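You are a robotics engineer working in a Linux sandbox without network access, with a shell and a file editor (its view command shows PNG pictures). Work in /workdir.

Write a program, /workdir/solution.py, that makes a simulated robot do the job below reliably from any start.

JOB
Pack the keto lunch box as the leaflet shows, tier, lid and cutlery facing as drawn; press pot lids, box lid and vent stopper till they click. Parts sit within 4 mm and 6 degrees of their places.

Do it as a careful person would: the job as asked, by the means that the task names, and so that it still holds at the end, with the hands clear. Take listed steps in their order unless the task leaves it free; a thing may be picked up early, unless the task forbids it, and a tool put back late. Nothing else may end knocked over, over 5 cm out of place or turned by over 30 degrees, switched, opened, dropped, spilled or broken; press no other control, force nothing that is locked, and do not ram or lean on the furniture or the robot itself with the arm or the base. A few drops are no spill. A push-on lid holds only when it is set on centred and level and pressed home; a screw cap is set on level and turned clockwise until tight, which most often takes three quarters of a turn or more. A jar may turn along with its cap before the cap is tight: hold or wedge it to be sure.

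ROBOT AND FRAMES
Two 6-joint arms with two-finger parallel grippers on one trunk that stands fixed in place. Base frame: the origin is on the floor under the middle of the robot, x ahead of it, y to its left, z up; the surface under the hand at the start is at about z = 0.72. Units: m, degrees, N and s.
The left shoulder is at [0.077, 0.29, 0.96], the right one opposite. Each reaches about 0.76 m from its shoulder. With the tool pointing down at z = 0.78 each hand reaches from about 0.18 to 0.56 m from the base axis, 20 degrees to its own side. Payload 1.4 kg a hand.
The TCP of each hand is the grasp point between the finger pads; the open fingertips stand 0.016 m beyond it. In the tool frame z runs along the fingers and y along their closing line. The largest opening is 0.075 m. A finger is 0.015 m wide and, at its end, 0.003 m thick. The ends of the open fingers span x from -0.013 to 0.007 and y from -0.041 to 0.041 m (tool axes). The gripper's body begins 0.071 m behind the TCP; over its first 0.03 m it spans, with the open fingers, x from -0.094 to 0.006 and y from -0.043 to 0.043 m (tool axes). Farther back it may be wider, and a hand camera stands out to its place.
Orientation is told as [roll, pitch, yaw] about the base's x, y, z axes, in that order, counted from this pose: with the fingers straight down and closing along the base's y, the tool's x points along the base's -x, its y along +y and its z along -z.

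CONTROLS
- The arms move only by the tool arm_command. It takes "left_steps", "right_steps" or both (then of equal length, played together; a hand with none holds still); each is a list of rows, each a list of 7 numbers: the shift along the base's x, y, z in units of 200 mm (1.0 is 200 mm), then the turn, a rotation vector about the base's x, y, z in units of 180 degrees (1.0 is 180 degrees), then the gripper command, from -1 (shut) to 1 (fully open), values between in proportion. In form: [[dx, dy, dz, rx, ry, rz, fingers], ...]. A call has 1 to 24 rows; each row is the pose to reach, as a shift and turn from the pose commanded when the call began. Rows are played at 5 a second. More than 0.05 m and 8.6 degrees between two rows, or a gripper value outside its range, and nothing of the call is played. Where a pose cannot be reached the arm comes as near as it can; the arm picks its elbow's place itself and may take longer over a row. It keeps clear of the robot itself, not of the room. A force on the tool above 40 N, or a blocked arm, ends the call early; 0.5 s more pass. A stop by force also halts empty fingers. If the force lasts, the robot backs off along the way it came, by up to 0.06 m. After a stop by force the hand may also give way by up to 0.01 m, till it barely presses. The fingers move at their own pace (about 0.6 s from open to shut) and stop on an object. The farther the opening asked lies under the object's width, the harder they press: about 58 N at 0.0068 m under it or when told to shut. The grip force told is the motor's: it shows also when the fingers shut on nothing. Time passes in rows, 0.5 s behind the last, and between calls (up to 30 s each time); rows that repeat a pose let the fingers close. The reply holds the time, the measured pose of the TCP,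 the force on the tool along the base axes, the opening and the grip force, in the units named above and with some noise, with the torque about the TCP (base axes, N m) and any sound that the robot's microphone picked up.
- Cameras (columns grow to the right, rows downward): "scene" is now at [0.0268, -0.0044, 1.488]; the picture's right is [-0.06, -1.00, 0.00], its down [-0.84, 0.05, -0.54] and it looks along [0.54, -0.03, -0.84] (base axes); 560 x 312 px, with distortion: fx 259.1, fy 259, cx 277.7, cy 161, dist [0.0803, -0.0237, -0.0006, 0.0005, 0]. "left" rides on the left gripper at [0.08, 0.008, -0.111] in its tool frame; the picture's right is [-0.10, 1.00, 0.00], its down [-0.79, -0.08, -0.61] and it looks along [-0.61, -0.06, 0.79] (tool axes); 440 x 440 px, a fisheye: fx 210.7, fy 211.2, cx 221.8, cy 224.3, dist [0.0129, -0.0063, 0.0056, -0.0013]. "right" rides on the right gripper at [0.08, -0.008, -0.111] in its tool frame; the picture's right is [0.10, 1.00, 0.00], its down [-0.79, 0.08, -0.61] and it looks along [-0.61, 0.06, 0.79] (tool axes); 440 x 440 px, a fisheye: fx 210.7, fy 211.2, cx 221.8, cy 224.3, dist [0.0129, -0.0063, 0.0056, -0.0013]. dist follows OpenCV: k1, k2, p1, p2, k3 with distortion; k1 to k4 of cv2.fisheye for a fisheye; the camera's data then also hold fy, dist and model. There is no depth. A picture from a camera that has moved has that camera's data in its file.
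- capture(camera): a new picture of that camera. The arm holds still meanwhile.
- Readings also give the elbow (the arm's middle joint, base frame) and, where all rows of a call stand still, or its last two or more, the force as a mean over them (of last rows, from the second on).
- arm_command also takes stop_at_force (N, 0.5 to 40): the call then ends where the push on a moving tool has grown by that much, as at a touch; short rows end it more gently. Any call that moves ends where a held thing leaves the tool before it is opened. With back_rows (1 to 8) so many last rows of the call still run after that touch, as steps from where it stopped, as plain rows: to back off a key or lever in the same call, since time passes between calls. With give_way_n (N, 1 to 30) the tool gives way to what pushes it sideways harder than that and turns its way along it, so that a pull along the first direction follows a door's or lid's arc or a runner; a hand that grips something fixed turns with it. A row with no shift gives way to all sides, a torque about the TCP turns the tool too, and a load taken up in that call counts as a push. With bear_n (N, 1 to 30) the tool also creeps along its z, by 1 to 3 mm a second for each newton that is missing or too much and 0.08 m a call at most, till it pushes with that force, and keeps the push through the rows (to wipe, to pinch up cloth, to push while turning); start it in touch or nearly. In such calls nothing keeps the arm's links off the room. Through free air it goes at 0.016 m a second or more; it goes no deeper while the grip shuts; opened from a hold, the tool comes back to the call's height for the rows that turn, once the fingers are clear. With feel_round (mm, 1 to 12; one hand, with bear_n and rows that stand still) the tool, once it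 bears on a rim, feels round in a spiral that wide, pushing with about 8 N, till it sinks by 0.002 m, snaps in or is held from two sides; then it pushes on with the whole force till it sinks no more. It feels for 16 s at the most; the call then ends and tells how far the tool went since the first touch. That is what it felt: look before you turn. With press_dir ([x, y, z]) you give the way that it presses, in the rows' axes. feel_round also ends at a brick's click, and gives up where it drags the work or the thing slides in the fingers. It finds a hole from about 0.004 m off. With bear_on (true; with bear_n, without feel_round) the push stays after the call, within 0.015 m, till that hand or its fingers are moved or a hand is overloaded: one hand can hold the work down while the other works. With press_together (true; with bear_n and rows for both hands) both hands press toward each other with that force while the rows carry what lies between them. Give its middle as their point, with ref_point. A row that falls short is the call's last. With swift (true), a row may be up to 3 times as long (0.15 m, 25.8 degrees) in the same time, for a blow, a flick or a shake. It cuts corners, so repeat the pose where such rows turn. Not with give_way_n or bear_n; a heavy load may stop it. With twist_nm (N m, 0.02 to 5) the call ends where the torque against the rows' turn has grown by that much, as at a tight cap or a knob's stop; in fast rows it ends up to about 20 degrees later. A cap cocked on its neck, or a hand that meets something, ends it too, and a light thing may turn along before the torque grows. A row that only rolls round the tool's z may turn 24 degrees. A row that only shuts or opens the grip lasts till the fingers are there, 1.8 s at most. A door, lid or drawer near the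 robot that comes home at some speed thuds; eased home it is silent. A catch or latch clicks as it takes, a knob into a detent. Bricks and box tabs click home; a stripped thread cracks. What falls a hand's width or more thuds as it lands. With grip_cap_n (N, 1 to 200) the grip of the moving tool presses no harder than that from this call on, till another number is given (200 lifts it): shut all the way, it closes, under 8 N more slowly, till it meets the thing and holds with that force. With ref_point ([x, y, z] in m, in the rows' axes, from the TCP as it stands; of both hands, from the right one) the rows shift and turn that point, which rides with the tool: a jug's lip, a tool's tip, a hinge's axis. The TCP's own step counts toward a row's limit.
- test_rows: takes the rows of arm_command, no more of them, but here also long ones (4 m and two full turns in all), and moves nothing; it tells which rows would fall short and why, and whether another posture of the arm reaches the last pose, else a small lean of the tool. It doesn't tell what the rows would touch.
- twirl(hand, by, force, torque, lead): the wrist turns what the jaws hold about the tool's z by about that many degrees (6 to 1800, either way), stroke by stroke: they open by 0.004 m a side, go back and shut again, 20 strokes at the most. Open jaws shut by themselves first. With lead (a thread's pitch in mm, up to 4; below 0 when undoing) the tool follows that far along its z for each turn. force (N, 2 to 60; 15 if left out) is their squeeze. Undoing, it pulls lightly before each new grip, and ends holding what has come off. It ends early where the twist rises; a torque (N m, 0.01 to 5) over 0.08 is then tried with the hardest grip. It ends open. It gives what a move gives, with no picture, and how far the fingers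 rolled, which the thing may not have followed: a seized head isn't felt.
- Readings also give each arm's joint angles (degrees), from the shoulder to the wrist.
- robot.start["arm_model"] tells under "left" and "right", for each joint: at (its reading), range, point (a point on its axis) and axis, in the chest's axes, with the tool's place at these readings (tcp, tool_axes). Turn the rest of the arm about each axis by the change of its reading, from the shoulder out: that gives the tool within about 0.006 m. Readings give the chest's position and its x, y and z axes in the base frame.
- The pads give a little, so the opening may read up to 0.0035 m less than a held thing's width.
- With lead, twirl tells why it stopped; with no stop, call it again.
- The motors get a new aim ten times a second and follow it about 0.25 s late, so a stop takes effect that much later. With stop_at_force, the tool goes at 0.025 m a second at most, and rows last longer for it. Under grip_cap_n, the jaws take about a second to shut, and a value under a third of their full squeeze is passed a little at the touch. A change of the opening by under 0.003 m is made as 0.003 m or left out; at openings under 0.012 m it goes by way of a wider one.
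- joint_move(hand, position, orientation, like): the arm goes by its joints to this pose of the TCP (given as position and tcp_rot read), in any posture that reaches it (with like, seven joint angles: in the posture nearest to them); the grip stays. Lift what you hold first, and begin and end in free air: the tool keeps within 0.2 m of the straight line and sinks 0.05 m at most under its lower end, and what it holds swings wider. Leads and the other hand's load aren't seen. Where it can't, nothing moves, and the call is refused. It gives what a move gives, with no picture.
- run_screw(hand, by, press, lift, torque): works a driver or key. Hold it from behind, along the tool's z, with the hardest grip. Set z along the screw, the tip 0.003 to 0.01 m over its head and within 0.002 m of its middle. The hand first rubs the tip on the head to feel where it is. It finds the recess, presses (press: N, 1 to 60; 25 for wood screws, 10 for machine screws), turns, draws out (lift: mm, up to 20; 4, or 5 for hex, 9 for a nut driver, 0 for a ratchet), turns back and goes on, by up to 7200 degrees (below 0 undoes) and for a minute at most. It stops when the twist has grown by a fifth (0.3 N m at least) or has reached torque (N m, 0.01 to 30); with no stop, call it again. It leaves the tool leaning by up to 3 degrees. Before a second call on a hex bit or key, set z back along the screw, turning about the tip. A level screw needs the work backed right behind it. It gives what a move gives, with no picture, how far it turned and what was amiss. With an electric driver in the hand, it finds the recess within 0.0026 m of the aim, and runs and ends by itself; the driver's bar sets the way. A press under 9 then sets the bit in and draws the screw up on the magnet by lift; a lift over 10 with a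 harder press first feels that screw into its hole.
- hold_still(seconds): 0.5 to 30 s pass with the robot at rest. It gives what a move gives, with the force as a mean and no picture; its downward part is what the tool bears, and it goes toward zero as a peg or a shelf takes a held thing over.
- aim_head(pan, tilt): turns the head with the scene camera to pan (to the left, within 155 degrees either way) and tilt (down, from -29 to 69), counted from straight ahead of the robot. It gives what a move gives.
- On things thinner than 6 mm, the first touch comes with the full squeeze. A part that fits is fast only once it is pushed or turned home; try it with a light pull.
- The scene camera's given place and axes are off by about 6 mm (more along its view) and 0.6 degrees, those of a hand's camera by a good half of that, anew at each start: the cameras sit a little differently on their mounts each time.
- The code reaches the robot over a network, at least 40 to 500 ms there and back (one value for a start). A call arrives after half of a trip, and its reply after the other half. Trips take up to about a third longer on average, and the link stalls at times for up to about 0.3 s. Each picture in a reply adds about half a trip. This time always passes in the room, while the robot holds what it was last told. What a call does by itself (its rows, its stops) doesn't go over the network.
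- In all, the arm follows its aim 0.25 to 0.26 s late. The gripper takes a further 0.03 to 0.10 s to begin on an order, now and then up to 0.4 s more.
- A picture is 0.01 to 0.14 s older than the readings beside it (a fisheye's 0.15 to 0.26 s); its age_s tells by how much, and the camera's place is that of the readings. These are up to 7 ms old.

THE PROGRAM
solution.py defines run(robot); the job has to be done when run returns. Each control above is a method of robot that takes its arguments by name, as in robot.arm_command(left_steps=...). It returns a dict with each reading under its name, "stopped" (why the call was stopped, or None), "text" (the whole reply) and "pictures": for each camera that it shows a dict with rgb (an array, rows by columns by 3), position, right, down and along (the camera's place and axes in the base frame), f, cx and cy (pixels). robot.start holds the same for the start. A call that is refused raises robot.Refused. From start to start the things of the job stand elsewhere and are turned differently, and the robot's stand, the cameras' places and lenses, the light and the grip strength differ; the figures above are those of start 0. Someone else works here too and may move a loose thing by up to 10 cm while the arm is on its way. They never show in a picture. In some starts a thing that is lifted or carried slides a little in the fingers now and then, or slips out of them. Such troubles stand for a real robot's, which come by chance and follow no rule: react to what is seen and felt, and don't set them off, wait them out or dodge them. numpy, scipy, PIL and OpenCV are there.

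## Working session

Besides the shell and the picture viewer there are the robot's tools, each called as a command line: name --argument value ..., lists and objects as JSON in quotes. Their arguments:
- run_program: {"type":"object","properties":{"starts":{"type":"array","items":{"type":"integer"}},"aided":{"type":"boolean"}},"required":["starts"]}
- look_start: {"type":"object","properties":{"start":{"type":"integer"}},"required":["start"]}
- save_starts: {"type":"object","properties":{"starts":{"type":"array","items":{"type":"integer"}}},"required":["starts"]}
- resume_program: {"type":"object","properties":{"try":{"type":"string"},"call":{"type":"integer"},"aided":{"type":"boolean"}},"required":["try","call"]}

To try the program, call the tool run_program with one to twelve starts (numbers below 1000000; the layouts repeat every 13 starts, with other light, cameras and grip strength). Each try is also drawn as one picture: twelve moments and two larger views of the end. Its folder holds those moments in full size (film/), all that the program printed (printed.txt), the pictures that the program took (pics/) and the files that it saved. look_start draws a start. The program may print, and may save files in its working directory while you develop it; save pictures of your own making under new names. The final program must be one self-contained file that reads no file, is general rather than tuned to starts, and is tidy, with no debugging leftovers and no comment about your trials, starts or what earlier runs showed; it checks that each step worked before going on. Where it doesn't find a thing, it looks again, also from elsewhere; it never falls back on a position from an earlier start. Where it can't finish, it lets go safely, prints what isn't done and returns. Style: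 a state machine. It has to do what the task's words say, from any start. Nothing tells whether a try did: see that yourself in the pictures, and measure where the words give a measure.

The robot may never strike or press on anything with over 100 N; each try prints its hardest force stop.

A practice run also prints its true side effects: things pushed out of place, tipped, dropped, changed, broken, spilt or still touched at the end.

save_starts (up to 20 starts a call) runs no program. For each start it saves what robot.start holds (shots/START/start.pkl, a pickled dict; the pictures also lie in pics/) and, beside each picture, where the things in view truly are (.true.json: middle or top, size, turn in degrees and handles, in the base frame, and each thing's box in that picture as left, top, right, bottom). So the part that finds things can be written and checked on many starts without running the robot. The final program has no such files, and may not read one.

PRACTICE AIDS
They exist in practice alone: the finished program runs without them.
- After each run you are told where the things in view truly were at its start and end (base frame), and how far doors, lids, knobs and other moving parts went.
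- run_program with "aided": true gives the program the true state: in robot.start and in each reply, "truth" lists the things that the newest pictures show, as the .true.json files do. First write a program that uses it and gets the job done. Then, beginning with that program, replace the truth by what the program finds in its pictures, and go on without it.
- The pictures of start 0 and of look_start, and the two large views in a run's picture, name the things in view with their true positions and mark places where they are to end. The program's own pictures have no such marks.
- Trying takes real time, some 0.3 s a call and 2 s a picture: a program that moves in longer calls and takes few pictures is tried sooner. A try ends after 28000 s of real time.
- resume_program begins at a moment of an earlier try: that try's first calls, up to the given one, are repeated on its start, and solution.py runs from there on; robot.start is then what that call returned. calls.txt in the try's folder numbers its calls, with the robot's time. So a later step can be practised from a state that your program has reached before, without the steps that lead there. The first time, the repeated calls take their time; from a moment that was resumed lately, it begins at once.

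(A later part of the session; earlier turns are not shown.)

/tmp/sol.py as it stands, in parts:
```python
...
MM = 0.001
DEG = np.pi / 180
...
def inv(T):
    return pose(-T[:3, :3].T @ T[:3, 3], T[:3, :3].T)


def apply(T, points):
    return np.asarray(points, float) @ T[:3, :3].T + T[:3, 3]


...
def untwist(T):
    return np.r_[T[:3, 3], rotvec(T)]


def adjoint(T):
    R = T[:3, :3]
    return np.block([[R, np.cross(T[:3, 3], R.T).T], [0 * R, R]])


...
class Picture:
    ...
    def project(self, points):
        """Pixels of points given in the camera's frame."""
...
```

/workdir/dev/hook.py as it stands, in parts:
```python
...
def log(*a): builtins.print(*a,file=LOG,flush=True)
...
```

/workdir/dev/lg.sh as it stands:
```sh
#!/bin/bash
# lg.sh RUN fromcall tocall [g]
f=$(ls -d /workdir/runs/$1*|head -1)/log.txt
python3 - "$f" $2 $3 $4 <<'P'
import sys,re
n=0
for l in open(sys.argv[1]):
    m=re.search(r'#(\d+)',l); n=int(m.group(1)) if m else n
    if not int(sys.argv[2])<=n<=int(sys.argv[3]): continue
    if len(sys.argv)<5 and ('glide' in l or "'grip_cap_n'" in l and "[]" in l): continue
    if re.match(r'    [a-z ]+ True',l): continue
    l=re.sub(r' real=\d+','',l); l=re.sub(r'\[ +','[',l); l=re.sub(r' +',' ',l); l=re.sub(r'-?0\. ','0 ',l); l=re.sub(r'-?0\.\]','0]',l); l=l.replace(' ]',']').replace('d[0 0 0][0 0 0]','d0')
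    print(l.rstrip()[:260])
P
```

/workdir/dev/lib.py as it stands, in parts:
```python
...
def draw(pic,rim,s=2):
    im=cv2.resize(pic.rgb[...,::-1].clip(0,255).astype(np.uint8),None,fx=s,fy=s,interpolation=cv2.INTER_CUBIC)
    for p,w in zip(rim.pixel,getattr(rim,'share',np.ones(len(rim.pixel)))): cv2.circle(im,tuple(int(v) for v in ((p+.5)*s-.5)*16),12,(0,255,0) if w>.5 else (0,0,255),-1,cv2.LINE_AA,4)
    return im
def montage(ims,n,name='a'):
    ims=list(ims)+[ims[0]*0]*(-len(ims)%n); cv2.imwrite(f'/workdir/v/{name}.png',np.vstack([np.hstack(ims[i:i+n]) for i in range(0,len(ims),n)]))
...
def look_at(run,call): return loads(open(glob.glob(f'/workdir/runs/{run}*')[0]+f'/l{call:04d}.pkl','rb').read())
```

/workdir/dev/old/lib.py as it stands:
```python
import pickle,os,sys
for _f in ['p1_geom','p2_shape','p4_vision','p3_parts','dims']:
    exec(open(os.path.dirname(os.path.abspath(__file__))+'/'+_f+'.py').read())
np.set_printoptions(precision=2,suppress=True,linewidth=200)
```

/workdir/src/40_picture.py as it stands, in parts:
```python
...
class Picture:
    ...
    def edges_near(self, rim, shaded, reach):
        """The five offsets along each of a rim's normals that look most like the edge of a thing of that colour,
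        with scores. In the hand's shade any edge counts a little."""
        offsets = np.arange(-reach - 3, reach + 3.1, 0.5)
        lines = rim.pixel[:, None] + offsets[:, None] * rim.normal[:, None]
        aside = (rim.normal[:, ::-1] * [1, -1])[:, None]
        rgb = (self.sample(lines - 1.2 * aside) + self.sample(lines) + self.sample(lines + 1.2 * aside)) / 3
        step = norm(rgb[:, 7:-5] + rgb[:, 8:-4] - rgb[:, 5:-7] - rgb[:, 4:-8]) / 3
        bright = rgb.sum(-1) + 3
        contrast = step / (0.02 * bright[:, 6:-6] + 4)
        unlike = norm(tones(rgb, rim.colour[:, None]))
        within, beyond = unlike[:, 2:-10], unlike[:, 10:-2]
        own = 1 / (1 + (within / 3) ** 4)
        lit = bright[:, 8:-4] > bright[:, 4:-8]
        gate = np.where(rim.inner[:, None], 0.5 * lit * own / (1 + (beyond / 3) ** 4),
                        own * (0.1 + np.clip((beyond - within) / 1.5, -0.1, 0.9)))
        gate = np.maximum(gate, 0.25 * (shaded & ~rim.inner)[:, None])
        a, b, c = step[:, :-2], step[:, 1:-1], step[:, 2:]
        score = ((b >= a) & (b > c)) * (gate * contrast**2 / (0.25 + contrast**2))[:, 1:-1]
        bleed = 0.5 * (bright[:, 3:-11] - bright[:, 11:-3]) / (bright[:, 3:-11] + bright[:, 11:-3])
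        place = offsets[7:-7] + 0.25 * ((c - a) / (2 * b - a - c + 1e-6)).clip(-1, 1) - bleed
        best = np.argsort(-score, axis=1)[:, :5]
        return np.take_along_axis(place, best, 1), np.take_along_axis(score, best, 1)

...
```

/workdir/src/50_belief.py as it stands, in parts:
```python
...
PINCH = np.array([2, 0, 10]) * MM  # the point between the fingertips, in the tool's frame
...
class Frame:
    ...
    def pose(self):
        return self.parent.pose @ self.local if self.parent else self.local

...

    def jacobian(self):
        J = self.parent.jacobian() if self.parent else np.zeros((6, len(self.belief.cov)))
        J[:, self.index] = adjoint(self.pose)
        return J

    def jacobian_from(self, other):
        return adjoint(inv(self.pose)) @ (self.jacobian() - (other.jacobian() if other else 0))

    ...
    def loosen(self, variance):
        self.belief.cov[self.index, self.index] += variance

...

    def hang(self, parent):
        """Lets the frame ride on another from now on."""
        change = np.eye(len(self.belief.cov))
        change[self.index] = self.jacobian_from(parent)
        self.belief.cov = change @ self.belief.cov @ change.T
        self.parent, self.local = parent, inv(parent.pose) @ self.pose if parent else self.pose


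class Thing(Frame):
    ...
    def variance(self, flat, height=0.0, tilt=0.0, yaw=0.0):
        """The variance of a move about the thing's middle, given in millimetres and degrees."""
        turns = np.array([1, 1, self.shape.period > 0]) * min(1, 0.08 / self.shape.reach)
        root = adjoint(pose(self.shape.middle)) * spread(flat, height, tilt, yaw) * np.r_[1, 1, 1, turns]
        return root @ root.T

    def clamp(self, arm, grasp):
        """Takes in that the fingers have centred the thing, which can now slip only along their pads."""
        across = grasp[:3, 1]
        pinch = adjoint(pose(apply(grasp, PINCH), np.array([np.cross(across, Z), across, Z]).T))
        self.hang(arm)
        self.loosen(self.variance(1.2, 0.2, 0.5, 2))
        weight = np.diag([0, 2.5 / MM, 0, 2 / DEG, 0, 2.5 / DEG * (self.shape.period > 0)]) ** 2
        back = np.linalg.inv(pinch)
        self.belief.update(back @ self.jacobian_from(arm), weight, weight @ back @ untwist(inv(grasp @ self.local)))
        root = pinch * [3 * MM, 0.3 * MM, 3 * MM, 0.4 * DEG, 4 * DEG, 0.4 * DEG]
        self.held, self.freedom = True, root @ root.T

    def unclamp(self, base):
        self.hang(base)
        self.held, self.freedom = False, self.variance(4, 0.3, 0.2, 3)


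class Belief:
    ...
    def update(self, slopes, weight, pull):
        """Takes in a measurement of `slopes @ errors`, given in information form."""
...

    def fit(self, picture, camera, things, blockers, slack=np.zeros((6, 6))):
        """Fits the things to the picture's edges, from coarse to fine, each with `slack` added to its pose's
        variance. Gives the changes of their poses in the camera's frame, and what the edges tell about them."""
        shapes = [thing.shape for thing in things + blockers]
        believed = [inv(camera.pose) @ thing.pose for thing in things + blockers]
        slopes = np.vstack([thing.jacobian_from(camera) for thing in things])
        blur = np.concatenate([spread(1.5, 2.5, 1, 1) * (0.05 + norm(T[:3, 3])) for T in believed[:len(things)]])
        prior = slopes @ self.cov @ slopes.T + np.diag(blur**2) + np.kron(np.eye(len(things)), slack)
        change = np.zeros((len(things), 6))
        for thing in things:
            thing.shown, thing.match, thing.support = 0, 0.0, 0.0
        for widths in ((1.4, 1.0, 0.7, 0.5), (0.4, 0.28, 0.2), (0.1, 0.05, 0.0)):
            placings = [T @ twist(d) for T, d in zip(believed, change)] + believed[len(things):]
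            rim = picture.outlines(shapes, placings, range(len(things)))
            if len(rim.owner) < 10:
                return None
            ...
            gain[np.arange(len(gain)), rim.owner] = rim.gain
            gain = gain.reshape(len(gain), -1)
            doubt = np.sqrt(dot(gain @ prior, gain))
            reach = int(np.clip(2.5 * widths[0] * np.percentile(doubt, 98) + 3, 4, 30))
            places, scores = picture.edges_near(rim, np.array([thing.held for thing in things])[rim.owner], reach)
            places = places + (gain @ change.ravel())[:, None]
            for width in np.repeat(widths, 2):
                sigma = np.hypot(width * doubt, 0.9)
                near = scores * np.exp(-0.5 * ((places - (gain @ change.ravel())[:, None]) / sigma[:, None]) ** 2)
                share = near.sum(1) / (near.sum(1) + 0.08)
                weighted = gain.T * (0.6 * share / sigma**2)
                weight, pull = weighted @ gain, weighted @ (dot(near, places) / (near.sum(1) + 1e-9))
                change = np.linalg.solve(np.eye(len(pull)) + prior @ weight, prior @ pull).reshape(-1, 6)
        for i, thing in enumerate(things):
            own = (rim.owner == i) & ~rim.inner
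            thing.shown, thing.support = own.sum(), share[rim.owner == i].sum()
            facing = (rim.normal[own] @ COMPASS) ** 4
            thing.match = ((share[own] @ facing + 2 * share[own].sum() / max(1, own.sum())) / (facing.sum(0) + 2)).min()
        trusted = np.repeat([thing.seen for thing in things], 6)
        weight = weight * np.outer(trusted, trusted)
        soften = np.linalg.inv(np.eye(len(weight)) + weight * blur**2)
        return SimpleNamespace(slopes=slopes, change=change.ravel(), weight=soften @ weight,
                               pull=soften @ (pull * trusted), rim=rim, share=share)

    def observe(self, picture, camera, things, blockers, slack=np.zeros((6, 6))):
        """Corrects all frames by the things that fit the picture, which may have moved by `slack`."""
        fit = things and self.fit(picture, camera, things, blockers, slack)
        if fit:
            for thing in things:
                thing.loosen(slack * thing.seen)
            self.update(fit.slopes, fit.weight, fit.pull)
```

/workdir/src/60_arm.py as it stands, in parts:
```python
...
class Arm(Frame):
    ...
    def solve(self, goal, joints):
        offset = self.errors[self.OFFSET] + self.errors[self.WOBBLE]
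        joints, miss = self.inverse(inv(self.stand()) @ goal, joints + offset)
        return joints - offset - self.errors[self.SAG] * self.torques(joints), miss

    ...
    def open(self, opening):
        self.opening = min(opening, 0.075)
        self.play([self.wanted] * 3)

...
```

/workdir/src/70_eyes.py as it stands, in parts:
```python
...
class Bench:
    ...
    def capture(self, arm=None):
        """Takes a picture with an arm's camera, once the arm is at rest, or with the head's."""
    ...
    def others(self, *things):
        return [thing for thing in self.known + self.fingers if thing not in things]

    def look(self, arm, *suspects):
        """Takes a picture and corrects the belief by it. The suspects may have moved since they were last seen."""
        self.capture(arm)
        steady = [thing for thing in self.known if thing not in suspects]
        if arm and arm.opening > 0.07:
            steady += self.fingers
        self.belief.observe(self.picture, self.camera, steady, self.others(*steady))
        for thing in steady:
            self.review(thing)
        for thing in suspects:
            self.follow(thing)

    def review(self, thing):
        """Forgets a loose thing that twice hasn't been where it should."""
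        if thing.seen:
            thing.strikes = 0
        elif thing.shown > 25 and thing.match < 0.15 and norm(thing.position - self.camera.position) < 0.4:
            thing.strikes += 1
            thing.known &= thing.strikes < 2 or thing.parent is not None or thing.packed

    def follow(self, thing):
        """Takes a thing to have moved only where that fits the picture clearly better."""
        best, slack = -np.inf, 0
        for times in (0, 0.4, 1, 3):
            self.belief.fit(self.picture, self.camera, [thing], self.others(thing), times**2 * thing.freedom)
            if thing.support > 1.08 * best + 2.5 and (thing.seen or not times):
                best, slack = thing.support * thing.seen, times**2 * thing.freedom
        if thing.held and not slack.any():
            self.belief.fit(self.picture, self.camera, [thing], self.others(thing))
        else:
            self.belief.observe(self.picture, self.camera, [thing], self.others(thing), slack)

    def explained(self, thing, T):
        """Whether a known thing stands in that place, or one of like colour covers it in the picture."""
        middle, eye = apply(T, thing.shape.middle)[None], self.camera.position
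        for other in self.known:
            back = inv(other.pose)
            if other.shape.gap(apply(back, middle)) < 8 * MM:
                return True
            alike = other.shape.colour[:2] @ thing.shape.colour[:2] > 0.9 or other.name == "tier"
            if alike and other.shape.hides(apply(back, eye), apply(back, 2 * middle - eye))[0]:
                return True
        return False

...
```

```bash
cd /workdir; cat > /tmp/sub.py <<'P'
def sub(f,a,b,n=1):
    f='/workdir/'+f; s=open(f).read(); assert a in s,(f,a); open(f,'w').write(s.replace(a,b) if n==0 else s.replace(a,b,n))
def between(f,a,b,new):
    f='/workdir/'+f; s=open(f).read(); i=s.index(a); j=s.index(b,i) if b else len(s); open(f,'w').write(s[:i]+new+s[j:])
P
python3 - <<'P'
import sys; sys.path.insert(0,'/tmp')
from sub import *
f='src/40_picture.py'
sub(f,"        place = offsets[7:-7] + 0.25 * ((c - a) / (2 * b - a - c + 1e-6)).clip(-1, 1) - bleed\n",
"        bleed -= 0.13 * ~rim.inner[:, None]\n        place = offsets[7:-7] + 0.25 * ((c - a) / (2 * b - a - c + 1e-6)).clip(-1, 1) - bleed\n")
f='src/50_belief.py'
sub(f,'''    def hang(self, parent):''','''    def assume(self, local, sigmas, about=np.eye(4)):
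        """Takes in that the frame's pose on its parent is about this one; the sigmas count at the pose `about`."""
        back, weight = adjoint(inv(about)), np.diag(np.square(1 / sigmas))
        miss = back @ untwist(inv(self.local) @ local)
        self.belief.update(back @ self.jacobian_from(self.parent), weight, weight @ miss)

    def hang(self, parent):''')
between(f,'    def clamp(self','    def unclamp','''    def clamp(self, arm, grasp):
        """Takes in that the fingers have centred the thing, which can now slip only along their pads."""
        across = grasp[:3, 1]
        pinch = pose(apply(grasp, PINCH), np.array([np.cross(across, Z), across, Z]).T)
        free, keyed = 1e3, self.shape.period > 0
        self.hang(arm)
        self.loosen(self.variance(0.7, 0.2, 0.5, 2))
        root = adjoint(pinch) * [0, 3 * MM, 0, 4 * DEG * keyed, 0, 4 * DEG * keyed]
        self.loosen(root @ root.T)
        self.assume(inv(grasp), np.array([free, 0.4 * MM, free, 0.6 * DEG, free, 0.4 * DEG if keyed else free]), pinch)
        root = adjoint(pinch) * [3 * MM, 0.3 * MM, 3 * MM, 0.4 * DEG, 4 * DEG, 0.4 * DEG]
        self.held, self.freedom = True, root @ root.T

''')
sub(f,'''        return SimpleNamespace(slopes=slopes, change=change.ravel(), weight=soften @ weight,
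                               pull=soften @ (pull * trusted), rim=rim, share=share)
''','''        evidence = (0.6 * np.log(near.sum(1) / 0.3 + 0.27).sum()
                    - change.ravel() @ np.linalg.solve(prior, change.ravel()) / 2
                    - np.linalg.slogdet(np.eye(len(weight)) + prior @ weight)[1] / 2)
        return SimpleNamespace(slopes=slopes, change=change.ravel(), weight=soften @ weight,
                               pull=soften @ (pull * trusted), evidence=evidence, rim=rim, share=share)
''')
P
cat > dev/t20.py <<'P'
from lib import *
import re
for run in sys.argv[1:]:
  for f in sorted(glob.glob(f'/workdir/runs/{run}/l*.pkl')):
    c=int(f[-8:-4]); J,state,truth=look_at(run,c); b=J.bench; t=J.thing
    if t is None or state in('survey','seek'): continue
    sus=[t]+([J.root] if J.base and state in('align','lower','press','check') else [])
    steady=[x for x in b.known if x not in sus]
    b.belief.observe(b.picture,b.camera,steady,b.others(*steady))
    for x in sus[::-1]:
        R=[]
        for k in (0,.4,1,3):
            fit=b.belief.fit(b.picture,b.camera,[x],b.others(x),k*k*x.freedom)
            R.append((fit.evidence if fit else -99,x.support,x.shown,x.match,fit.change if fit else np.zeros(6)))
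        best=int(np.argmax([r[0]-3*(i>0) for i,r in enumerate(R)]))
        if best: print(run,c,state,x.name,'best',best,'ev',[round(r[0]) for r in R],'sup',[round(r[1]) for r in R],R[best][2],'d',(R[best][4]*[1e3,1e3,1e3,57,57,57]).round(1))
        b.belief.observe(b.picture,b.camera,[x],b.others(x),(0,.4,1,3)[best]**2*x.freedom)
P
cd dev; time python3 t20.py 018_start0 018_start2 018_start3 018_start4 2>&1 | tail -70; cat /tmp/mock.txt
```

```text
018_start0 28 carry box best 2 ev [-77, 4, 10, 6] sup [75, 164, 164, 161] 94 d [-0.   2.5 -6.7  1.5 -0.5 -0. ]
018_start0 103 carry cheese best 3 ev [6, 5, 3, 13] sup [31, 31, 31, 39] 44 d [ 4.7  1.  -7.4 -2.7  7.9  0. ]
018_start0 116 align box best 1 ev [-51, -47, -52, -59] sup [105, 107, 107, 106] 73 d [-1.3  0.2 -1.2 -0.1  0.5 -0. ]
018_start0 118 lower box best 1 ev [-38, -31, -34, -42] sup [85, 86, 85, 85] 48 d [-2.1  0.6 -1.3 -0.   0.5 -0.1]
018_start0 123 lower box best 1 ev [-46, -42, -47, -54] sup [99, 99, 99, 99] 67 d [-1.7  0.5 -1.2 -0.1  0.4 -0.1]
018_start0 126 align box best 1 ev [-42, -38, -41, -48] sup [114, 114, 115, 115] 73 d [-1.4  1.6 -1.   0.1  0.3  0.1]
018_start2 109 lower pot lid best 2 ev [-9, 0, 2, -8] sup [24, 34, 35, 32] 43 d [-1.4  0.4  0.3  1.   5.7  0. ]
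018_start2 118 press box best 1 ev [-98, -69, -87, -97] sup [52, 73, 67, 59] 51 d [-1.2  1.9 -3.6 -0.9  0.3  0. ]
018_start2 118 press pot lid best 1 ev [-12, -6, -99, -99] sup [9, 13, 0, 0] 20 d [-0.3 -0.1  2.7 -0.1 -0.5 -0. ]
018_start2 123 check box best 2 ev [-76, -33, -25, -40] sup [95, 119, 118, 120] 80 d [-2.2  5.7  0.2  0.2  0.1 -1.1]
018_start2 123 check pot lid best 3 ev [-3, 3, 7, 9] sup [35, 35, 36, 37] 42 d [-10.4   4.5  -3.1  -0.3  -1.7   0. ]
018_start2 134 carry pot lid best 2 ev [-14, 7, 9, 6] sup [23, 39, 40, 40] 47 d [-2.7  0.5 -2.5 -0.6 -2.5 -0. ]
018_start2 143 lower box best 1 ev [-65, -62, -83, -98] sup [84, 86, 81, 78] 62 d [-1.2  0.8 -0.9 -0.2  0.   0.2]
018_start2 143 lower pot lid best 2 ev [-1, 9, 10, 6] sup [37, 40, 40, 39] 47 d [-0.2  0.1 -0.4  1.1  4.8  0. ]
018_start2 146 press box best 1 ev [-64, -61, -82, -96] sup [83, 83, 80, 77] 59 d [-1.2  0.5 -1.2 -0.3  0.1  0.1]
018_start2 146 press pot lid best 2 ev [-13, -6, 4, -99] sup [26, 31, 38, 0] 45 d [-0.8  0.3  0.4  2.5 11.2 -0. ]
018_start2 148 press pot lid best 2 ev [-2, 4, 4, -1] sup [22, 34, 34, 26] 42 d [-0.7  0.1  0.8  0.9  4.3 -0. ]
018_start2 157 check box best 1 ev [-28, -18, -44, -63] sup [124, 129, 122, 116] 80 d [-2.2  0.5 -0.3 -0.  -0.  -0.3]
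018_start2 157 check pot lid best 2 ev [-1, 3, 9, 8] sup [30, 33, 34, 35] 39 d [-4.9  1.4  0.4  4.7  8.9  0. ]
018_start3 119 pick divider best 3 ev [21, 24, 22, 26] sup [48, 50, 47, 50] 55 d [ 4.2  2.2 -2.1  2.  -2.7 -0.2]
018_start3 137 check divider best 3 ev [45, 45, 42, 49] sup [73, 73, 74, 96] 109 d [ 6.4  0.4  6.4  1.8  4.2 -0.1]
018_start4 43 pick divider best 3 ev [49, 53, 52, 55] sup [98, 101, 102, 102] 113 d [ 0.5  2.4 -0.1  2.2 -0.1 -0. ]
018_start4 47 pick divider best 3 ev [30, 29, 28, 37] sup [50, 51, 51, 63] 69 d [ 0.6  2.2 -3.2  1.9 -0.2 -0.2]
018_start4 73 lower box best 1 ev [1, 5, 0, -4] sup [234, 235, 235, 239] 115 d [-1.4  1.6 -1.5  0.4  0.  -0.1]
018_start4 80 approach divider best 3 ev [18, 23, 26, 45] sup [95, 97, 100, 103] 113 d [-1.1  3.4 -0.3  3.8  0.   0.1]
018_start4 82 pick divider best 3 ev [30, 33, 36, 46] sup [98, 98, 99, 101] 113 d [-0.9  2.6  0.4  2.7 -0.2 -0.1]
018_start4 118 carry tier best 2 ev [58, 96, 102, 98] sup [180, 188, 188, 188] 215 d [ 0.9 -0.2 -6.2 -0.4 -0.8 -0. ]
018_start4 124 align tier best 3 ev [92, 95, 95, 97] sup [182, 183, 183, 186] 212 d [-0.2  0.9 -2.9  1.7 -0.7  0.6]
018_start4 128 align tier best 3 ev [64, 72, 80, 89] sup [176, 177, 179, 180] 207 d [-0.9  1.6 -0.2  3.3 -0.5  0.9]
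018_start4 132 align tier best 3 ev [35, 45, 71, 88] sup [163, 166, 176, 180] 205 d [-1.3  1.8  0.7  3.9 -0.3  1.1]
018_start4 138 lower tier best 3 ev [-62, -45, 25, 71] sup [115, 117, 157, 172] 197 d [-0.7  3.5 10.4  7.1 -0.4  0.6]
real	1m28.435s
user	1m44.390s
sys	0m0.234s
```

```bash
cd /workdir/dev; cat > cmp.py <<'P'
from lib import *
# cmp.py RUN:CALL:half[:root] ... : fits under slack 0 and 3
ims=[]
for a in sys.argv[1:]:
    run,c,h,*r=a.split(':'); h=int(h); J,state,truth=look_at(run,int(c)); b=J.bench; t=J.root if r else J.thing
    steady=[x for x in b.known if x is not t and x is not J.thing]; b.belief.observe(b.picture,b.camera,steady,b.others(*steady))
    p=b.picture.project(apply(inv(b.camera.pose)@t.pose,t.shape.middle)).astype(int).clip(h,439-h); s=max(1,round(200/h))
    F=[b.belief.fit(b.picture,b.camera,[t],b.others(t),k*k*t.freedom) for k in(0,3)]
    b.picture.rgb=255*(b.picture.rgb/255*1.25).clip(0,1)**.7
    for f in F:
        f.rim.share=f.share; im=draw(b.picture,f.rim,s)[(p[1]-h)*s:(p[1]+h)*s,(p[0]-h)*s:(p[0]+h)*s]; im=cv2.resize(im,(400,400),interpolation=cv2.INTER_AREA); cv2.putText(im,f'{c} {state} {f.evidence:.0f}',(5,20),0,.7,(255,255,255)); ims.append(im)
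montage(ims,4)
P
python3 cmp.py 018_start0:103:50 018_start3:137:100 018_start2:143:200:r 018_start0:118:200:r; cat /tmp/mock.txt
```

```text
(no output)
```

View /workdir/v/a.png

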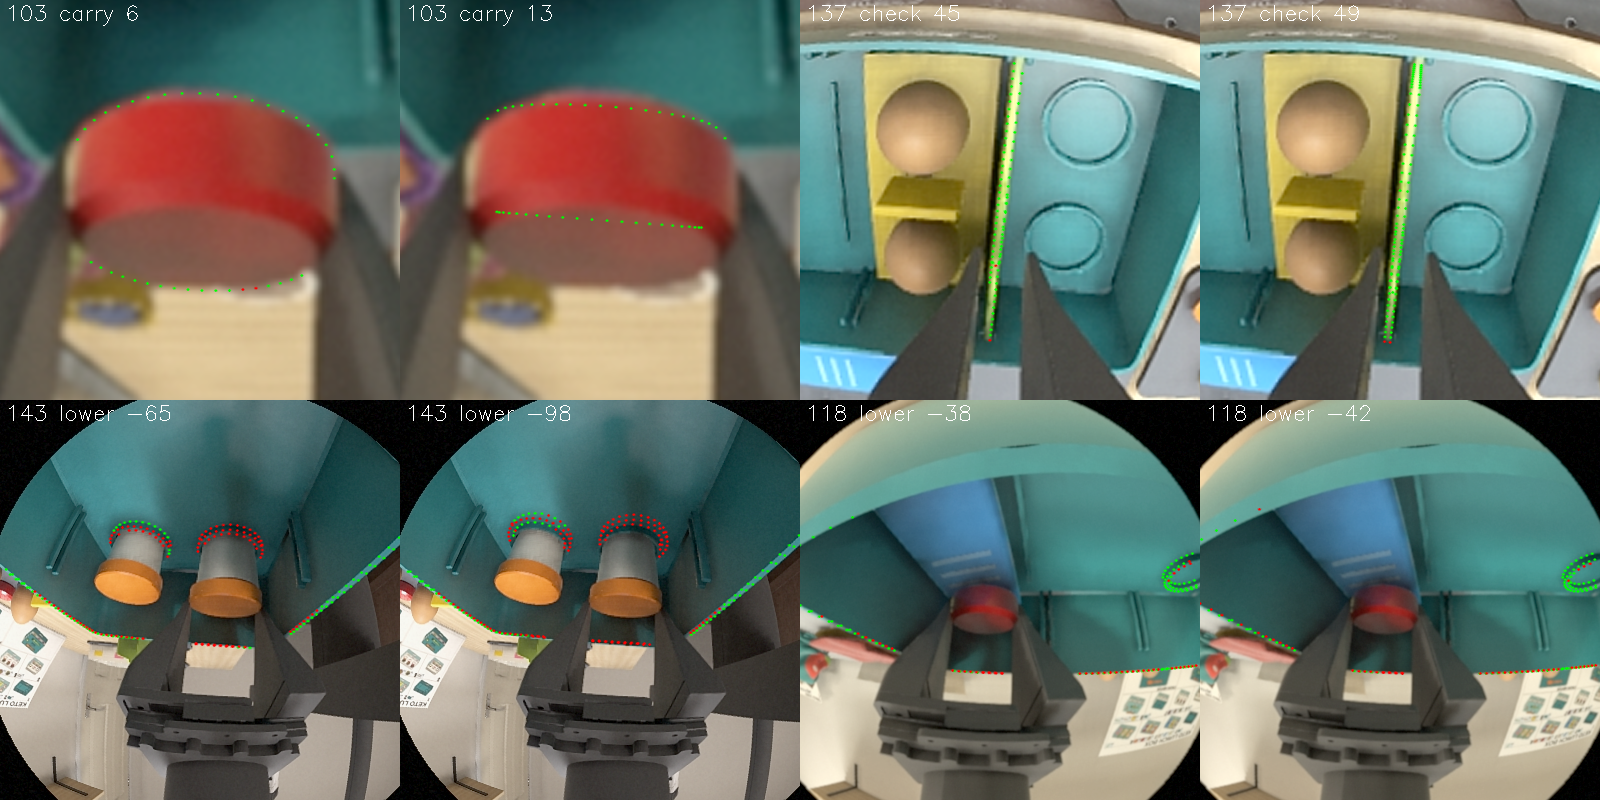

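```bash
cd /workdir; cat /tmp/mock.txt; python3 - <<'P'
import sys; sys.path.insert(0,'/tmp')
from sub import *
f='src/50_belief.py'
sub(f,'''    def fit(self, picture, camera, things, blockers, slack=np.zeros((6, 6))):
        """Fits the things to the picture's edges, from coarse to fine, each with `slack` added to its pose's
        variance. Gives the changes of their poses in the camera's frame, and what the edges tell about them."""
''','''    def fit(self, picture, camera, things, blockers):
        """Fits the things to the picture's edges, from coarse to fine. Gives what the edges tell about their poses
        in the camera's frame, the edges' mean log likelihood, and how unlikely those poses were."""
''')
sub(f," + np.diag(blur**2) + np.kron(np.eye(len(things)), slack)"," + np.diag(blur**2)")
sub(f,'''                near = scores * np.exp(-0.5 * ((places - (gain @ change.ravel())[:, None]) / sigma[:, None]) ** 2)
''','''                bell = np.exp(-0.5 * ((places - (gain @ change.ravel())[:, None]) / sigma[:, None]) ** 2)
                near = scores * bell
''')
between(f,'        evidence = (0.6',None,'''        likeness = np.log(0.1 + (bell * scores / (scores + 0.08)).max(1)).mean()
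        surprise = (change.ravel() @ np.linalg.solve(prior, change.ravel())
                    + np.linalg.slogdet(np.eye(len(weight)) + prior @ soften @ weight)[1]) / 2
        return SimpleNamespace(slopes=slopes, weight=soften @ weight, pull=soften @ (pull * trusted), rim=rim,
                               likeness=likeness, surprise=surprise, share=share, change=change.ravel())

    def observe(self, picture, camera, things, blockers):
        """Corrects all frames by the things that fit the picture."""
        fit = things and self.fit(picture, camera, things, blockers)
        if fit:
            self.update(fit.slopes, fit.weight, fit.pull)
''')
sub(f,'''    def jacobian(self):
        J = self.parent''','''    def rides(self, other):
        return self is other or (self.parent is not None and self.parent.rides(other))

    def jacobian(self):
        J = self.parent''')
f='src/70_eyes.py'
between(f,'    def look(self','    def review','''    def look(self, arm, *suspects):
        """Takes a picture and corrects the belief by it. The suspects may have moved since they were last seen,
        with whatever rides on them."""
        self.capture(arm)
        steady = [thing for thing in self.known if not any(map(thing.rides, suspects))]
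        if arm and arm.opening > 0.07:
            steady += self.fingers
        self.belief.observe(self.picture, self.camera, steady, self.others(*steady))
        for thing in steady:
            self.review(thing)
        for i, thing in enumerate(suspects):
            self.follow(thing, [other for other in self.known
                                if other.rides(thing) and not any(map(other.rides, suspects[i + 1:]))])

''')
between(f,'    def follow(self','    def explained','''    def follow(self, thing, group):
        """Takes a thing to have moved only where that makes its group fit the picture clearly better."""
        best, slack, count = -np.inf, 0, 0
        for times in (0, 0.4, 1, 3):
            thing.loosen(times**2 * thing.freedom)
            fit = self.belief.fit(self.picture, self.camera, group, self.others(*group))
            thing.loosen(-times**2 * thing.freedom)
            if fit and any(other.seen for other in group):
                count = count or len(fit.rim.owner)
                evidence = 0.6 * count * fit.likeness - fit.surprise - 2.5 * np.sqrt(times) - 1.5 * (times > 0)
                if evidence > best:
                    best, slack = evidence, times**2
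        thing.loosen(slack * thing.freedom)
        fit = self.belief.fit(self.picture, self.camera, group, self.others(*group))
        if fit and (slack or not thing.held):
            self.belief.update(fit.slopes, fit.weight, fit.pull)

''')
P
cat > dev/t20.py <<'P'
from lib import *
for run in sys.argv[1:]:
  for f in sorted(glob.glob(f'/workdir/runs/{run}/l*.pkl')):
    c=int(f[-8:-4]); J,state,truth=look_at(run,c); b=J.bench; t=J.thing
    if t is None or state in('survey','seek'): continue
    sus=([J.root] if J.base and state in('align','lower','press','check') else [])+[t]
    steady=[x for x in b.known if not any(map(x.rides,sus))]
    b.belief.observe(b.picture,b.camera,steady,b.others(*steady))
    for i,x in enumerate(sus):
        g=[o for o in b.known if o.rides(x) and not any(map(o.rides,sus[i+1:]))]; R=[]; n=0
        for k in (0,.4,1,3):
            x.loosen(k*k*x.freedom); fit=b.belief.fit(b.picture,b.camera,g,b.others(*g)); x.loosen(-k*k*x.freedom)
            ok=fit and any(o.seen for o in g); n=n or (len(fit.rim.owner) if ok else 0)
            R.append((.6*n*fit.likeness-fit.surprise-2.5*k**.5-1.5*(k>0) if ok else -999,x.support))
        best=int(np.argmax([r[0] for r in R])); L=x.local; b.follow(x,g)
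        if best: print(run,c,state,x.name,'best',best,'ev',[round(r[0]-R[best][0]) for r in R],'sup',[round(r[1]) for r in R],n,'d',(untwist(inv(L)@x.local)*[1e3,1e3,1e3,57,57,57]).round(1))
P
cd dev; time python3 t20.py 018_start0 018_start2 018_start3 018_start4 2>&1 | tail -70; cat /tmp/mock.txt
```

```text
018_start0 28 carry box best 2 ev [-93, -5, 0, -6] sup [75, 164, 164, 161] 201 d [ 0.1  2.4 -6.4  1.5 -0.4 -0. ]
018_start2 109 lower pot lid best 2 ev [-8, -1, 0, -10] sup [24, 34, 35, 31] 42 d [-1.4  0.4  0.3  1.   5.7  0. ]
018_start2 115 press box best 1 ev [-21, 0, -6, -21] sup [83, 84, 84, 82] 325 d [-0.7  1.6 -1.  -0.  -0.2 -0.4]
018_start2 118 press box best 1 ev [-41, 0, -3, -18] sup [56, 78, 74, 71] 330 d [-1.8  1.5 -2.8 -0.5  0.1 -0.8]
018_start2 118 press pot lid best 1 ev [-1, 0, -985, -985] sup [12, 14, 0, 0] 21 d [ 0.6 -0.1  2.4  0.   0.2  0. ]
018_start2 123 check box best 2 ev [-816, -6, 0, -5] sup [98, 135, 134, 136] 364 d [-3.2  5.8  0.   0.5 -0.1 -1.2]
018_start2 123 check pot lid best 2 ev [-980, -6, 0, -1] sup [6, 36, 38, 37] 42 d [-9.5  3.6 -3.8  1.1 -1.1 -0. ]
018_start2 134 carry pot lid best 2 ev [-10, -1, 0, -5] sup [23, 39, 40, 40] 43 d [-2.7  0.5 -2.4 -0.6 -2.5 -0. ]
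018_start2 143 lower box best 3 ev [-4, -7, -11, 0] sup [87, 88, 88, 88] 381 d [-1.7  1.4 -0.4 -0.1  0.1  0.2]
018_start2 143 lower pot lid best 2 ev [-5, 0, 0, -6] sup [37, 40, 40, 39] 47 d [-0.2  0.1 -0.4  1.1  4.8  0. ]
018_start2 146 press box best 3 ev [-5, -10, -14, 0] sup [85, 85, 85, 87] 376 d [-1.5  1.1 -0.6 -0.2  0.2  0.1]
018_start2 146 press pot lid best 2 ev [-2, -4, 0, -982] sup [26, 31, 38, 0] 45 d [-0.8  0.2  0.5  2.5 11.2  0. ]
018_start2 148 press box best 3 ev [-7, -6, -12, 0] sup [80, 80, 80, 80] 379 d [-1.7  1.4 -0.6 -0.2  0.2  0.1]
018_start2 148 press pot lid best 1 ev [-3, 0, 0, -12] sup [33, 37, 37, 26] 45 d [-0.6  0.1  0.7  0.8  4.  -0. ]
018_start2 152 press box best 3 ev [-6, -6, -13, 0] sup [73, 72, 72, 73] 388 d [-2.6  1.2 -1.  -0.1  0.1 -0.2]
018_start2 157 check box best 1 ev [-13, 0, -4, -7] sup [129, 133, 134, 135] 415 d [-2.2  0.6 -0.3  0.1  0.1 -0.2]
018_start2 157 check pot lid best 2 ev [-6, -4, 0, -3] sup [29, 32, 34, 35] 38 d [-4.6  1.2  0.4  4.7  8.8  0. ]
018_start4 73 lower box best 1 ev [0, 0, -4, -10] sup [234, 235, 235, 239] 362 d [-1.2  1.4 -1.1  0.4  0.  -0.1]
018_start4 80 approach divider best 3 ev [-19, -18, -19, 0] sup [95, 97, 100, 103] 113 d [-1.   3.3 -0.1  3.1  0.1  0.1]
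018_start4 82 pick divider best 3 ev [-11, -10, -8, 0] sup [98, 98, 99, 101] 113 d [-0.9  2.5  0.3  2.2 -0.1 -0.1]
018_start4 118 carry tier best 2 ev [-41, -5, 0, -5] sup [180, 188, 188, 188] 211 d [ 0.9 -0.2 -6.  -0.4 -0.8 -0. ]
018_start4 124 align tier best 3 ev [-3, -1, -1, 0] sup [182, 183, 183, 186] 211 d [-0.2  0.8 -2.8  1.6 -0.7  0.6]
018_start4 128 align tier best 3 ev [-19, -20, -11, 0] sup [176, 177, 179, 180] 207 d [-0.9  1.6 -0.2  3.2 -0.5  0.9]
018_start4 132 align tier best 3 ev [-38, -32, -19, 0] sup [163, 166, 176, 180] 205 d [-1.3  1.8  0.7  3.7 -0.3  1. ]
018_start4 138 lower tier best 3 ev [-60, -65, -41, 0] sup [115, 117, 157, 172] 208 d [-0.6  3.4 10.3  6.9 -0.4  0.5]
 1  5 egg           r lean  20 g(   0    0) yaw   -6>  -6 j6    4>  -8 lee 63 lim 20 room 0 load 50 tilt 0
 1  6 egg           r lean  -0 g(   0    0) yaw  102>   6 j6  -90> -21 lee 30 lim 3 room -1 load 50 tilt 0
 1  7 cheese        r lean  28 g(   0    0) yaw   -6> -18 j6    4>  -9 lee 55 lim 7 room -1 load 26 tilt 0
 1  8 cheese        r lean  28 g(   0    0) yaw    6>-102 j6   -0>  75 lee 58 lim 5 room -1 load 26 tilt 0
 1 18 stopper       r lean  -0 g(   0    0) yaw   24> -42 j6   -2>   8 lee 101 lim 1 room 0 load 31 tilt 0
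 1 19 spoon         r lean  -0 g( -12    0) yaw   90>  90 j6  -55> -94 lee 141 lim 16 room 0 load 34 tilt 0
 1 20 fork          r lean  -0 g( -12    0) yaw   90>  90 j6  -40> -95 lee 105 lim 1 room 0 load 28 tilt 0
1 calls 552 pics 196 rows 5578 cpu 71
 2  5 egg           r lean  20 g(   0    0) yaw   -6>  -6 j6    4>  -8 lee 63 lim 20 room 0 load 50 tilt 0
 2  6 egg           r lean  -0 g(   0    0) yaw  102>   6 j6  -90> -21 lee 29 lim 3 room -1 load 50 tilt 0
 2  7 cheese        r lean  28 g(   0    0) yaw   -6> -18 j6    4>  -9 lee 55 lim 7 room -1 load 26 tilt 0
 2  8 cheese        r lean  28 g(   0    0) yaw    6>-102 j6   -0>  75 lee 58 lim 5 room -1 load 26 tilt 0
 2 18 stopper       r lean  -0 g(   0    0) yaw   24> -42 j6   -2>   8 lee 101 lim 1 room 0 load 31 tilt 0
 2 19 spoon         r lean  -0 g( -12    0) yaw   90>  90 j6  -55> -94 lee 141 lim 16 room 0 load 34 tilt 0
 2 20 fork          r lean  -0 g( -12    0) yaw   90>  90 j6  -40> -95 lee 104 lim 1 room 0 load 28 tilt 0
2 calls 551 pics 196 rows 5577 cpu 104
 3  5 egg           r lean  20 g(   0    0) yaw   -6>  -6 j6    4>  -8 lee 63 lim 20 room 0 load 50 tilt 0
 3  6 egg           r lean  -0 g(   0    0) yaw  102>   6 j6  -90> -21 lee 29 lim 3 room -1 load 50 tilt 0
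 3  7 cheese        r lean  28 g(   0    0) yaw   -6> -18 j6    4>  -9 lee 55 lim 7 room -1 load 26 tilt 0
 3  8 cheese        r lean  28 g(   0    0) yaw    6>-102 j6   -0>  75 lee 58 lim 5 room -1 load 26 tilt 0
 3 18 stopper       r lean  -0 g(   0    0) yaw   24> -42 j6   -2>   8 lee 101 lim 1 room 0 load 31 tilt 0
 3 19 spoon         r lean  -0 g( -12    0) yaw   90>  90 j6  -55> -94 lee 141 lim 16 room 0 load 34 tilt 0
 3 20 fork          r lean  -0 g( -12    0) yaw   90>  90 j6  -40> -95 lee 105 lim 1 room 0 load 28 tilt 0
3 calls 551 pics 196 rows 5572 cpu 97
 4  5 egg           r lean  20 g(   0    0) yaw   -6>  -6 j6    3>  -9 lee 59 lim 32 room 0 load 50 tilt 0
 4  6 egg           r lean  -0 g(   0    0) yaw   90>   6 j6  -78> -21 lee 25 lim 3 room -1 load 50 tilt 0
 4  7 cheese        r lean  28 g(   0    0) yaw   -6> -18 j6    4> -10 lee 51 lim 13 room -1 load 26 tilt 0
 4  8 cheese        r lean  28 g(   0    0) yaw    6>-102 j6   -0>  74 lee 54 lim 12 room -1 load 26 tilt 0
 4 18 stopper       r lean  -0 g(   0    0) yaw   24> -42 j6   -2>   8 lee 101 lim 1 room 0 load 31 tilt 0
 4 19 spoon         r lean  -0 g( -12    0) yaw   90>  90 j6  -55> -94 lee 141 lim 16 room 0 load 34 tilt 0
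 4 20 fork          r lean  -0 g( -12    0) yaw   90>  90 j6  -40> -96 lee 101 lim 1 room 0 load 28 tilt 0
4 calls 550 pics 196 rows 5558 cpu 64
 5  5 egg           r lean  20 g(   0    0) yaw   -6>  -6 j6    4>  -8 lee 63 lim 20 room 0 load 50 tilt 0
 5  6 egg           r lean  -0 g(   0    0) yaw  102>   6 j6  -90> -21 lee 29 lim 3 room -1 load 50 tilt 0
 5  7 cheese        r lean  28 g(   0    0) yaw   -6> -18 j6    4>  -9 lee 55 lim 7 room -1 load 26 tilt 0
 5  8 cheese        r lean  28 g(   0    0) yaw    6>-102 j6   -0>  75 lee 58 lim 5 room -1 load 26 tilt 0
 5 18 stopper       r lean  -0 g(   0    0) yaw   24> -42 j6   -2>   8 lee 101 lim 1 room 0 load 31 tilt 0
 5 19 spoon         r lean  -0 g( -12    0) yaw   90>  90 j6  -55> -94 lee 141 lim 16 room 0 load 34 tilt 0
 5 20 fork          r lean  -0 g( -12    0) yaw   90>  90 j6  -40> -95 lee 105 lim 1 room 0 load 28 tilt 0
5 calls 551 pics 196 rows 5580 cpu 74
 6  5 egg           r lean  20 g(   0    0) yaw   -7>  -6 j6    4>  -8 lee 63 lim 30 room 0 load 50 tilt 0
 6  6 egg           r lean  -0 g(   0    0) yaw  101>   6 j6  -90> -21 lee 29 lim 6 room -1 load 50 tilt 0
 6  7 cheese        r lean  28 g(   0    0) yaw   -7> -18 j6    4>  -9 lee 55 lim 11 room -1 load 26 tilt 0
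 6  8 cheese        r lean  28 g(   0    0) yaw    5>-102 j6    0>  75 lee 58 lim 8 room -1 load 26 tilt 0
 6 18 stopper       r lean  -0 g(   0    0) yaw   24> -42 j6   -2>   8 lee 101 lim 1 room 0 load 31 tilt 0
 6 19 spoon         r lean  -0 g( -12    0) yaw   90>  90 j6  -55> -94 lee 141 lim 16 room 0 load 34 tilt 0
 6 20 fork          r lean  -0 g( -12    0) yaw   90>  90 j6  -40> -96 lee 104 lim 1 room 0 load 28 tilt 0
6 calls 550 pics 196 rows 5568 cpu 83
 7  5 egg           r lean  20 g(   0    0) yaw   -6>  -6 j6    4>  -8 lee 63 lim 20 room 0 load 50 tilt 0
 7  6 egg           r lean  -0 g(   0    0) yaw  102>   6 j6  -90> -21 lee 29 lim 3 room -1 load 50 tilt 0
 7  7 cheese        r lean  28 g(   0    0) yaw   -6> -18 j6    4>  -9 lee 55 lim 7 room -1 load 26 tilt 0
 7  8 cheese        r lean  28 g(   0    0) yaw    6>-102 j6   -0>  75 lee 58 lim 5 room -1 load 26 tilt 0
 7 18 stopper       r lean  -0 g(   0    0) yaw   24> -42 j6   -2>   8 lee 101 lim 1 room 0 load 31 tilt 0
 7 19 spoon         r lean  -0 g( -12    0) yaw   90>  90 j6  -55> -94 lee 141 lim 16 room 0 load 34 tilt 0
 7 20 fork          r lean  -0 g( -12    0) yaw   90>  90 j6  -40> -95 lee 105 lim 1 room 0 load 28 tilt 0
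7 calls 552 pics 196 rows 5580 cpu 87
 8  5 egg           r lean  20 g(   0    0) yaw   -3>  -6 j6   -0> -14 lee 27 lim 27 room 0 load 50 tilt 0
 8  6 egg           r lean  20 g(   0    0) yaw    9>  30 j6   -3> -58 lee 14 lim 16 room 0 load 50 tilt 0
 8  7 cheese        r lean  28 g(   0    0) yaw   -3> -42 j6    1>   9 lee 40 lim 24 room -1 load 26 tilt 0
 8  8 cheese        r lean  20 g(   0    0) yaw    9>-102 j6   -3>  62 lee 45 lim 9 room -1 load 26 tilt 0
 8 18 stopper       r lean  -0 g(   0    0) yaw   24> -42 j6   -2>   2 lee 102 lim 1 room 0 load 32 tilt 0
 8 19 spoon         r lean  -0 g( -12    0) yaw   90>  90 j6  -55> -98 lee 141 lim 12 room 0 load 34 tilt 0
 8 20 fork          r lean  -0 g( -12    0) yaw   90>  90 j6  -40>-102 lee 96 lim 1 room 0 load 28 tilt 0
8 calls 576 pics 204 rows 5834 cpu 82
 9  5 egg           r lean  20 g(   0    0) yaw   -6>  -6 j6    3>  -9 lee 51 lim 31 room 0 load 50 tilt 0
 9  6 egg           r lean  -0 g(   0    0) yaw   78>   6 j6  -67> -21 lee 17 lim 2 room -1 load 50 tilt 0
 9  7 cheese        r lean  28 g(   0    0) yaw   -6> -18 j6    3> -10 lee 43 lim 17 room -1 load 26 tilt 0
 9  8 cheese        r lean  28 g(   0    0) yaw    6>-102 j6   -1>  73 lee 46 lim 16 room -1 load 26 tilt 0
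 9 18 stopper       r lean  -0 g(   0    0) yaw   24> -42 j6   -2>   7 lee 101 lim 1 room 0 load 31 tilt 0
 9 19 spoon         r lean  -0 g( -12    0) yaw   90>  90 j6  -55> -94 lee 140 lim 16 room 0 load 34 tilt 0
 9 20 fork          r lean  -0 g( -12    0) yaw   90>  90 j6  -40> -96 lee 95 lim 1 room 0 load 28 tilt 0
9 calls 550 pics 196 rows 5565 cpu 107
10  5 egg           r lean  20 g(   0    0) yaw   -6>  -6 j6    4>  -8 lee 63 lim 20 room 0 load 50 tilt 0
10  6 egg           r lean  -0 g(   0    0) yaw  102>   6 j6  -90> -21 lee 29 lim 3 room -1 load 50 tilt 0
10  7 cheese        r lean  28 g(   0    0) yaw   -6> -18 j6    4>  -9 lee 55 lim 7 room -1 load 26 tilt 0
10  8 cheese        r lean  28 g(   0    0) yaw    6>-102 j6   -0>  75 lee 58 lim 5 room -1 load 26 tilt 0
10 18 stopper       r lean  -0 g(   0    0) yaw   24> -42 j6   -2>   8 lee 101 lim 1 room 0 load 31 tilt 0
10 19 spoon         r lean  -0 g( -12    0) yaw   90>  90 j6  -55> -94 lee 141 lim 16 room 0 load 34 tilt 0
10 20 fork          r lean  -0 g( -12    0) yaw   90>  90 j6  -40> -96 lee 105 lim 1 room 0 load 28 tilt 0
10 calls 551 pics 196 rows 5574 cpu 87
11  5 egg           r lean  20 g(   0    0) yaw   -6>  -6 j6    4>  -8 lee 63 lim 20 room 0 load 50 tilt 0
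11  6 egg           r lean  -0 g(   0    0) yaw  102>   6 j6  -90> -21 lee 29 lim 3 room -1 load 50 tilt 0
11  7 cheese        r lean  28 g(   0    0) yaw   -6> -18 j6    4>  -9 lee 55 lim 7 room -1 load 26 tilt 0
real	2m1.479s
user	2m18.573s
sys	0m0.200s
```

```bash
cd /workdir; dev/lg.sh 018_start3 36 66 g | cut -c1-190; grep -E " 8 +[0-9]+ [a-z ]+ l " /tmp/mock.txt
```

```text
 glide #37 miss [1.9 -1.7 3.4][-0.2 -0.5 -0.3] bias [0 0 0][0 0 0] F [0.2, 0.3, -2.0]
check 0 box #38 t=132
 look #39 cam[-0.2 1.3 -1.2] | box 164 0.68 d[-1.3 0.1 1.2][-0.1 0.1 0.1] | off[-1.5 0.2 1.2][-0.1 0.1 -0.2] Fz -1.9 w 15.6
next_step 1 box #39 t=132
plan 1 cradle #39 t=132
 grasp right lean 0 yaw 0 -> -90 [493.8 -289.2 768.] [335.3 -380.6 765.2]
approach 1 cradle #39 t=132
 look #41 cam[1.4 0.3 0.3] | cradle 154 0.70 d[-0.4 -0.2 0.1][0 0 0] | err[17.4 -9.4 -0.6] tilt 0.1/0
pick 1 cradle #41 t=138
 glide #42 miss [2.2 1. 2.1][0.2 -0.4 0] bias [0 0 0][0 0 0] F [-3.6, -0.3, -0.9]
 look #43 cam[0.8 0.4 -0.1] | cradle 145 0.75 d[-0.2 -0.1 0.1][0 0 0] | err[17.2 -9.5 -0.5] tilt 0.1/0
 glide #44 miss [1. 0.2 0.3][-0.1 -0.1 0.3] bias [1.1 0.5 1.][0.1 -0.2 0] F [-6.6, 0.2, -1.3]
 #45 {'grip_cap_n': 200} [] w 0.0051 g 53.9 F [1.0, 0.8, -0.1]
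 look #46 cam[-0.1 0.1 -0.3] | err[16.3 -9. -1.2] tilt 0.4/0
 glide #47 miss [2.5 -0.9 5.9][-0.1 -0.7 0] bias [1.6 0.6 1.2][0.1 -0.2 0.2] F [0.2, -0.1, -1.7]
carry 1 cradle #47 t=159
 look #49 cam[1.2 -0.5 0.1] | cradle 128 0.88 d[0 0 0.1][0 0 0] | err[15.9 -8.1 0.1] tilt 0.9/1 | off[-90.9 150.4 83.3][-0.8 0.5 90.5] Fz -3.4 w 5.1
 look #51 cam[0.2 0.9 -0.3] | box 88 0.87 d[0.1 0 0.2][0 0 0] | cradle 128 0.88 d[-0.1 0 0.2][0 0 0] | err[17.1 -10 -0.6] tilt 1.1/1 | off[-4.4 1. 89.4][-1. 0.3 1.3] Fz -1.4 w 5.1
 glide #52 miss [-0.1 -0.1 -0.1][0 0 0] bias [1.6 0.6 1.2][0.1 -0.2 0.2] F [-0.4, -0.1, -1.4]
align 1 cradle #52 t=172
 glide #53 miss [-0.9 -0.1 -1.4][0 0.1 0.1] bias [1.5 0.5 1.2][0.1 -0.3 0.2] F [-0.3, 0.6, -1.5]
 look #54 cam[0.5 0.4 -0.3] | box 62 0.92 d[0.1 0 0][-0.1 0 0] | cradle 128 0.87 d[-0.1 0 0.1][0 0 0] | err[16.9 -9.8 -1.8] tilt 0.1/0 | off[-0.6 1.4 9.3][0.1 0 0] Fz -1.5 w 5.1
 glide #55 miss [0.4 -0.2 0.4][-0.1 0 0] bias [1.1 0.5 0.4][0.1 -0.2 0.2] F [-1.2, 0.8, -0.7]
 look #56 cam[0.5 0.2 0.2] | box 62 0.92 d[0 0 0.1][0 0 0] | cradle 128 0.86 d0 | err[16.6 -9.9 -1.3] tilt 0.2/0 | off[-0.5 0 7.7][0 0 0] Fz -0.7 w 5.1
lower 1 cradle #56 t=184
 glide #57 miss [-1. 0.4 -0.9][0.2 0.1 -0.3] bias [1.3 0.4 0.7][0.1 -0.2 0.2] F [0.1, -0.3, -1.2]
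 look #58 cam[0.2 0.5 -0.3] | box 53 0.91 d0 | cradle 91 0.87 d0 | err[16.8 -10.3 -1.4] tilt 0.2/0 | off[0 1.2 -2.4][0.1 -0.1 0.3] Fz -1.2 w 5.1
release 1 cradle #58 t=190
 glide #61 miss [1.9 -0.7 1.][0 -0.5 -0.1] bias [0 0 0][0 0 0] F [-0.3, 0.5, -1.6]
check 1 cradle #62 t=200
 look #63 cam[1. 0.4 -0.2] | box 118 0.85 d[0 0 0.1][0 0 0] | cradle 120 0.75 d[-0.8 0.4 -0.4][-0.3 0 -0.1] | err[17. -10.7 0.7] tilt 0.5/0 | off[0.3 1.2 -0.4][-0.3 0 0.1] Fz -1.6 w 16.2
 truth [0.321, -0.367, 0.748] [0.724, 0.772] -90.0 0
next_step 5 cradle #63 t=200
plan 5 egg #63 t=200
 grasp right lean 20 yaw 0 -> -6 [576.6 -327. 760.2] [372.5 -377.8 756.7]
approach 5 egg #63 t=200
 look #66 cam[0.5 -0.2 0] | egg 32 0.80 d[0.1 0 0][0 0 0] | err[18.2 -9. -0.6] tilt 0.0/0
pick 5 egg #66 t=212
```

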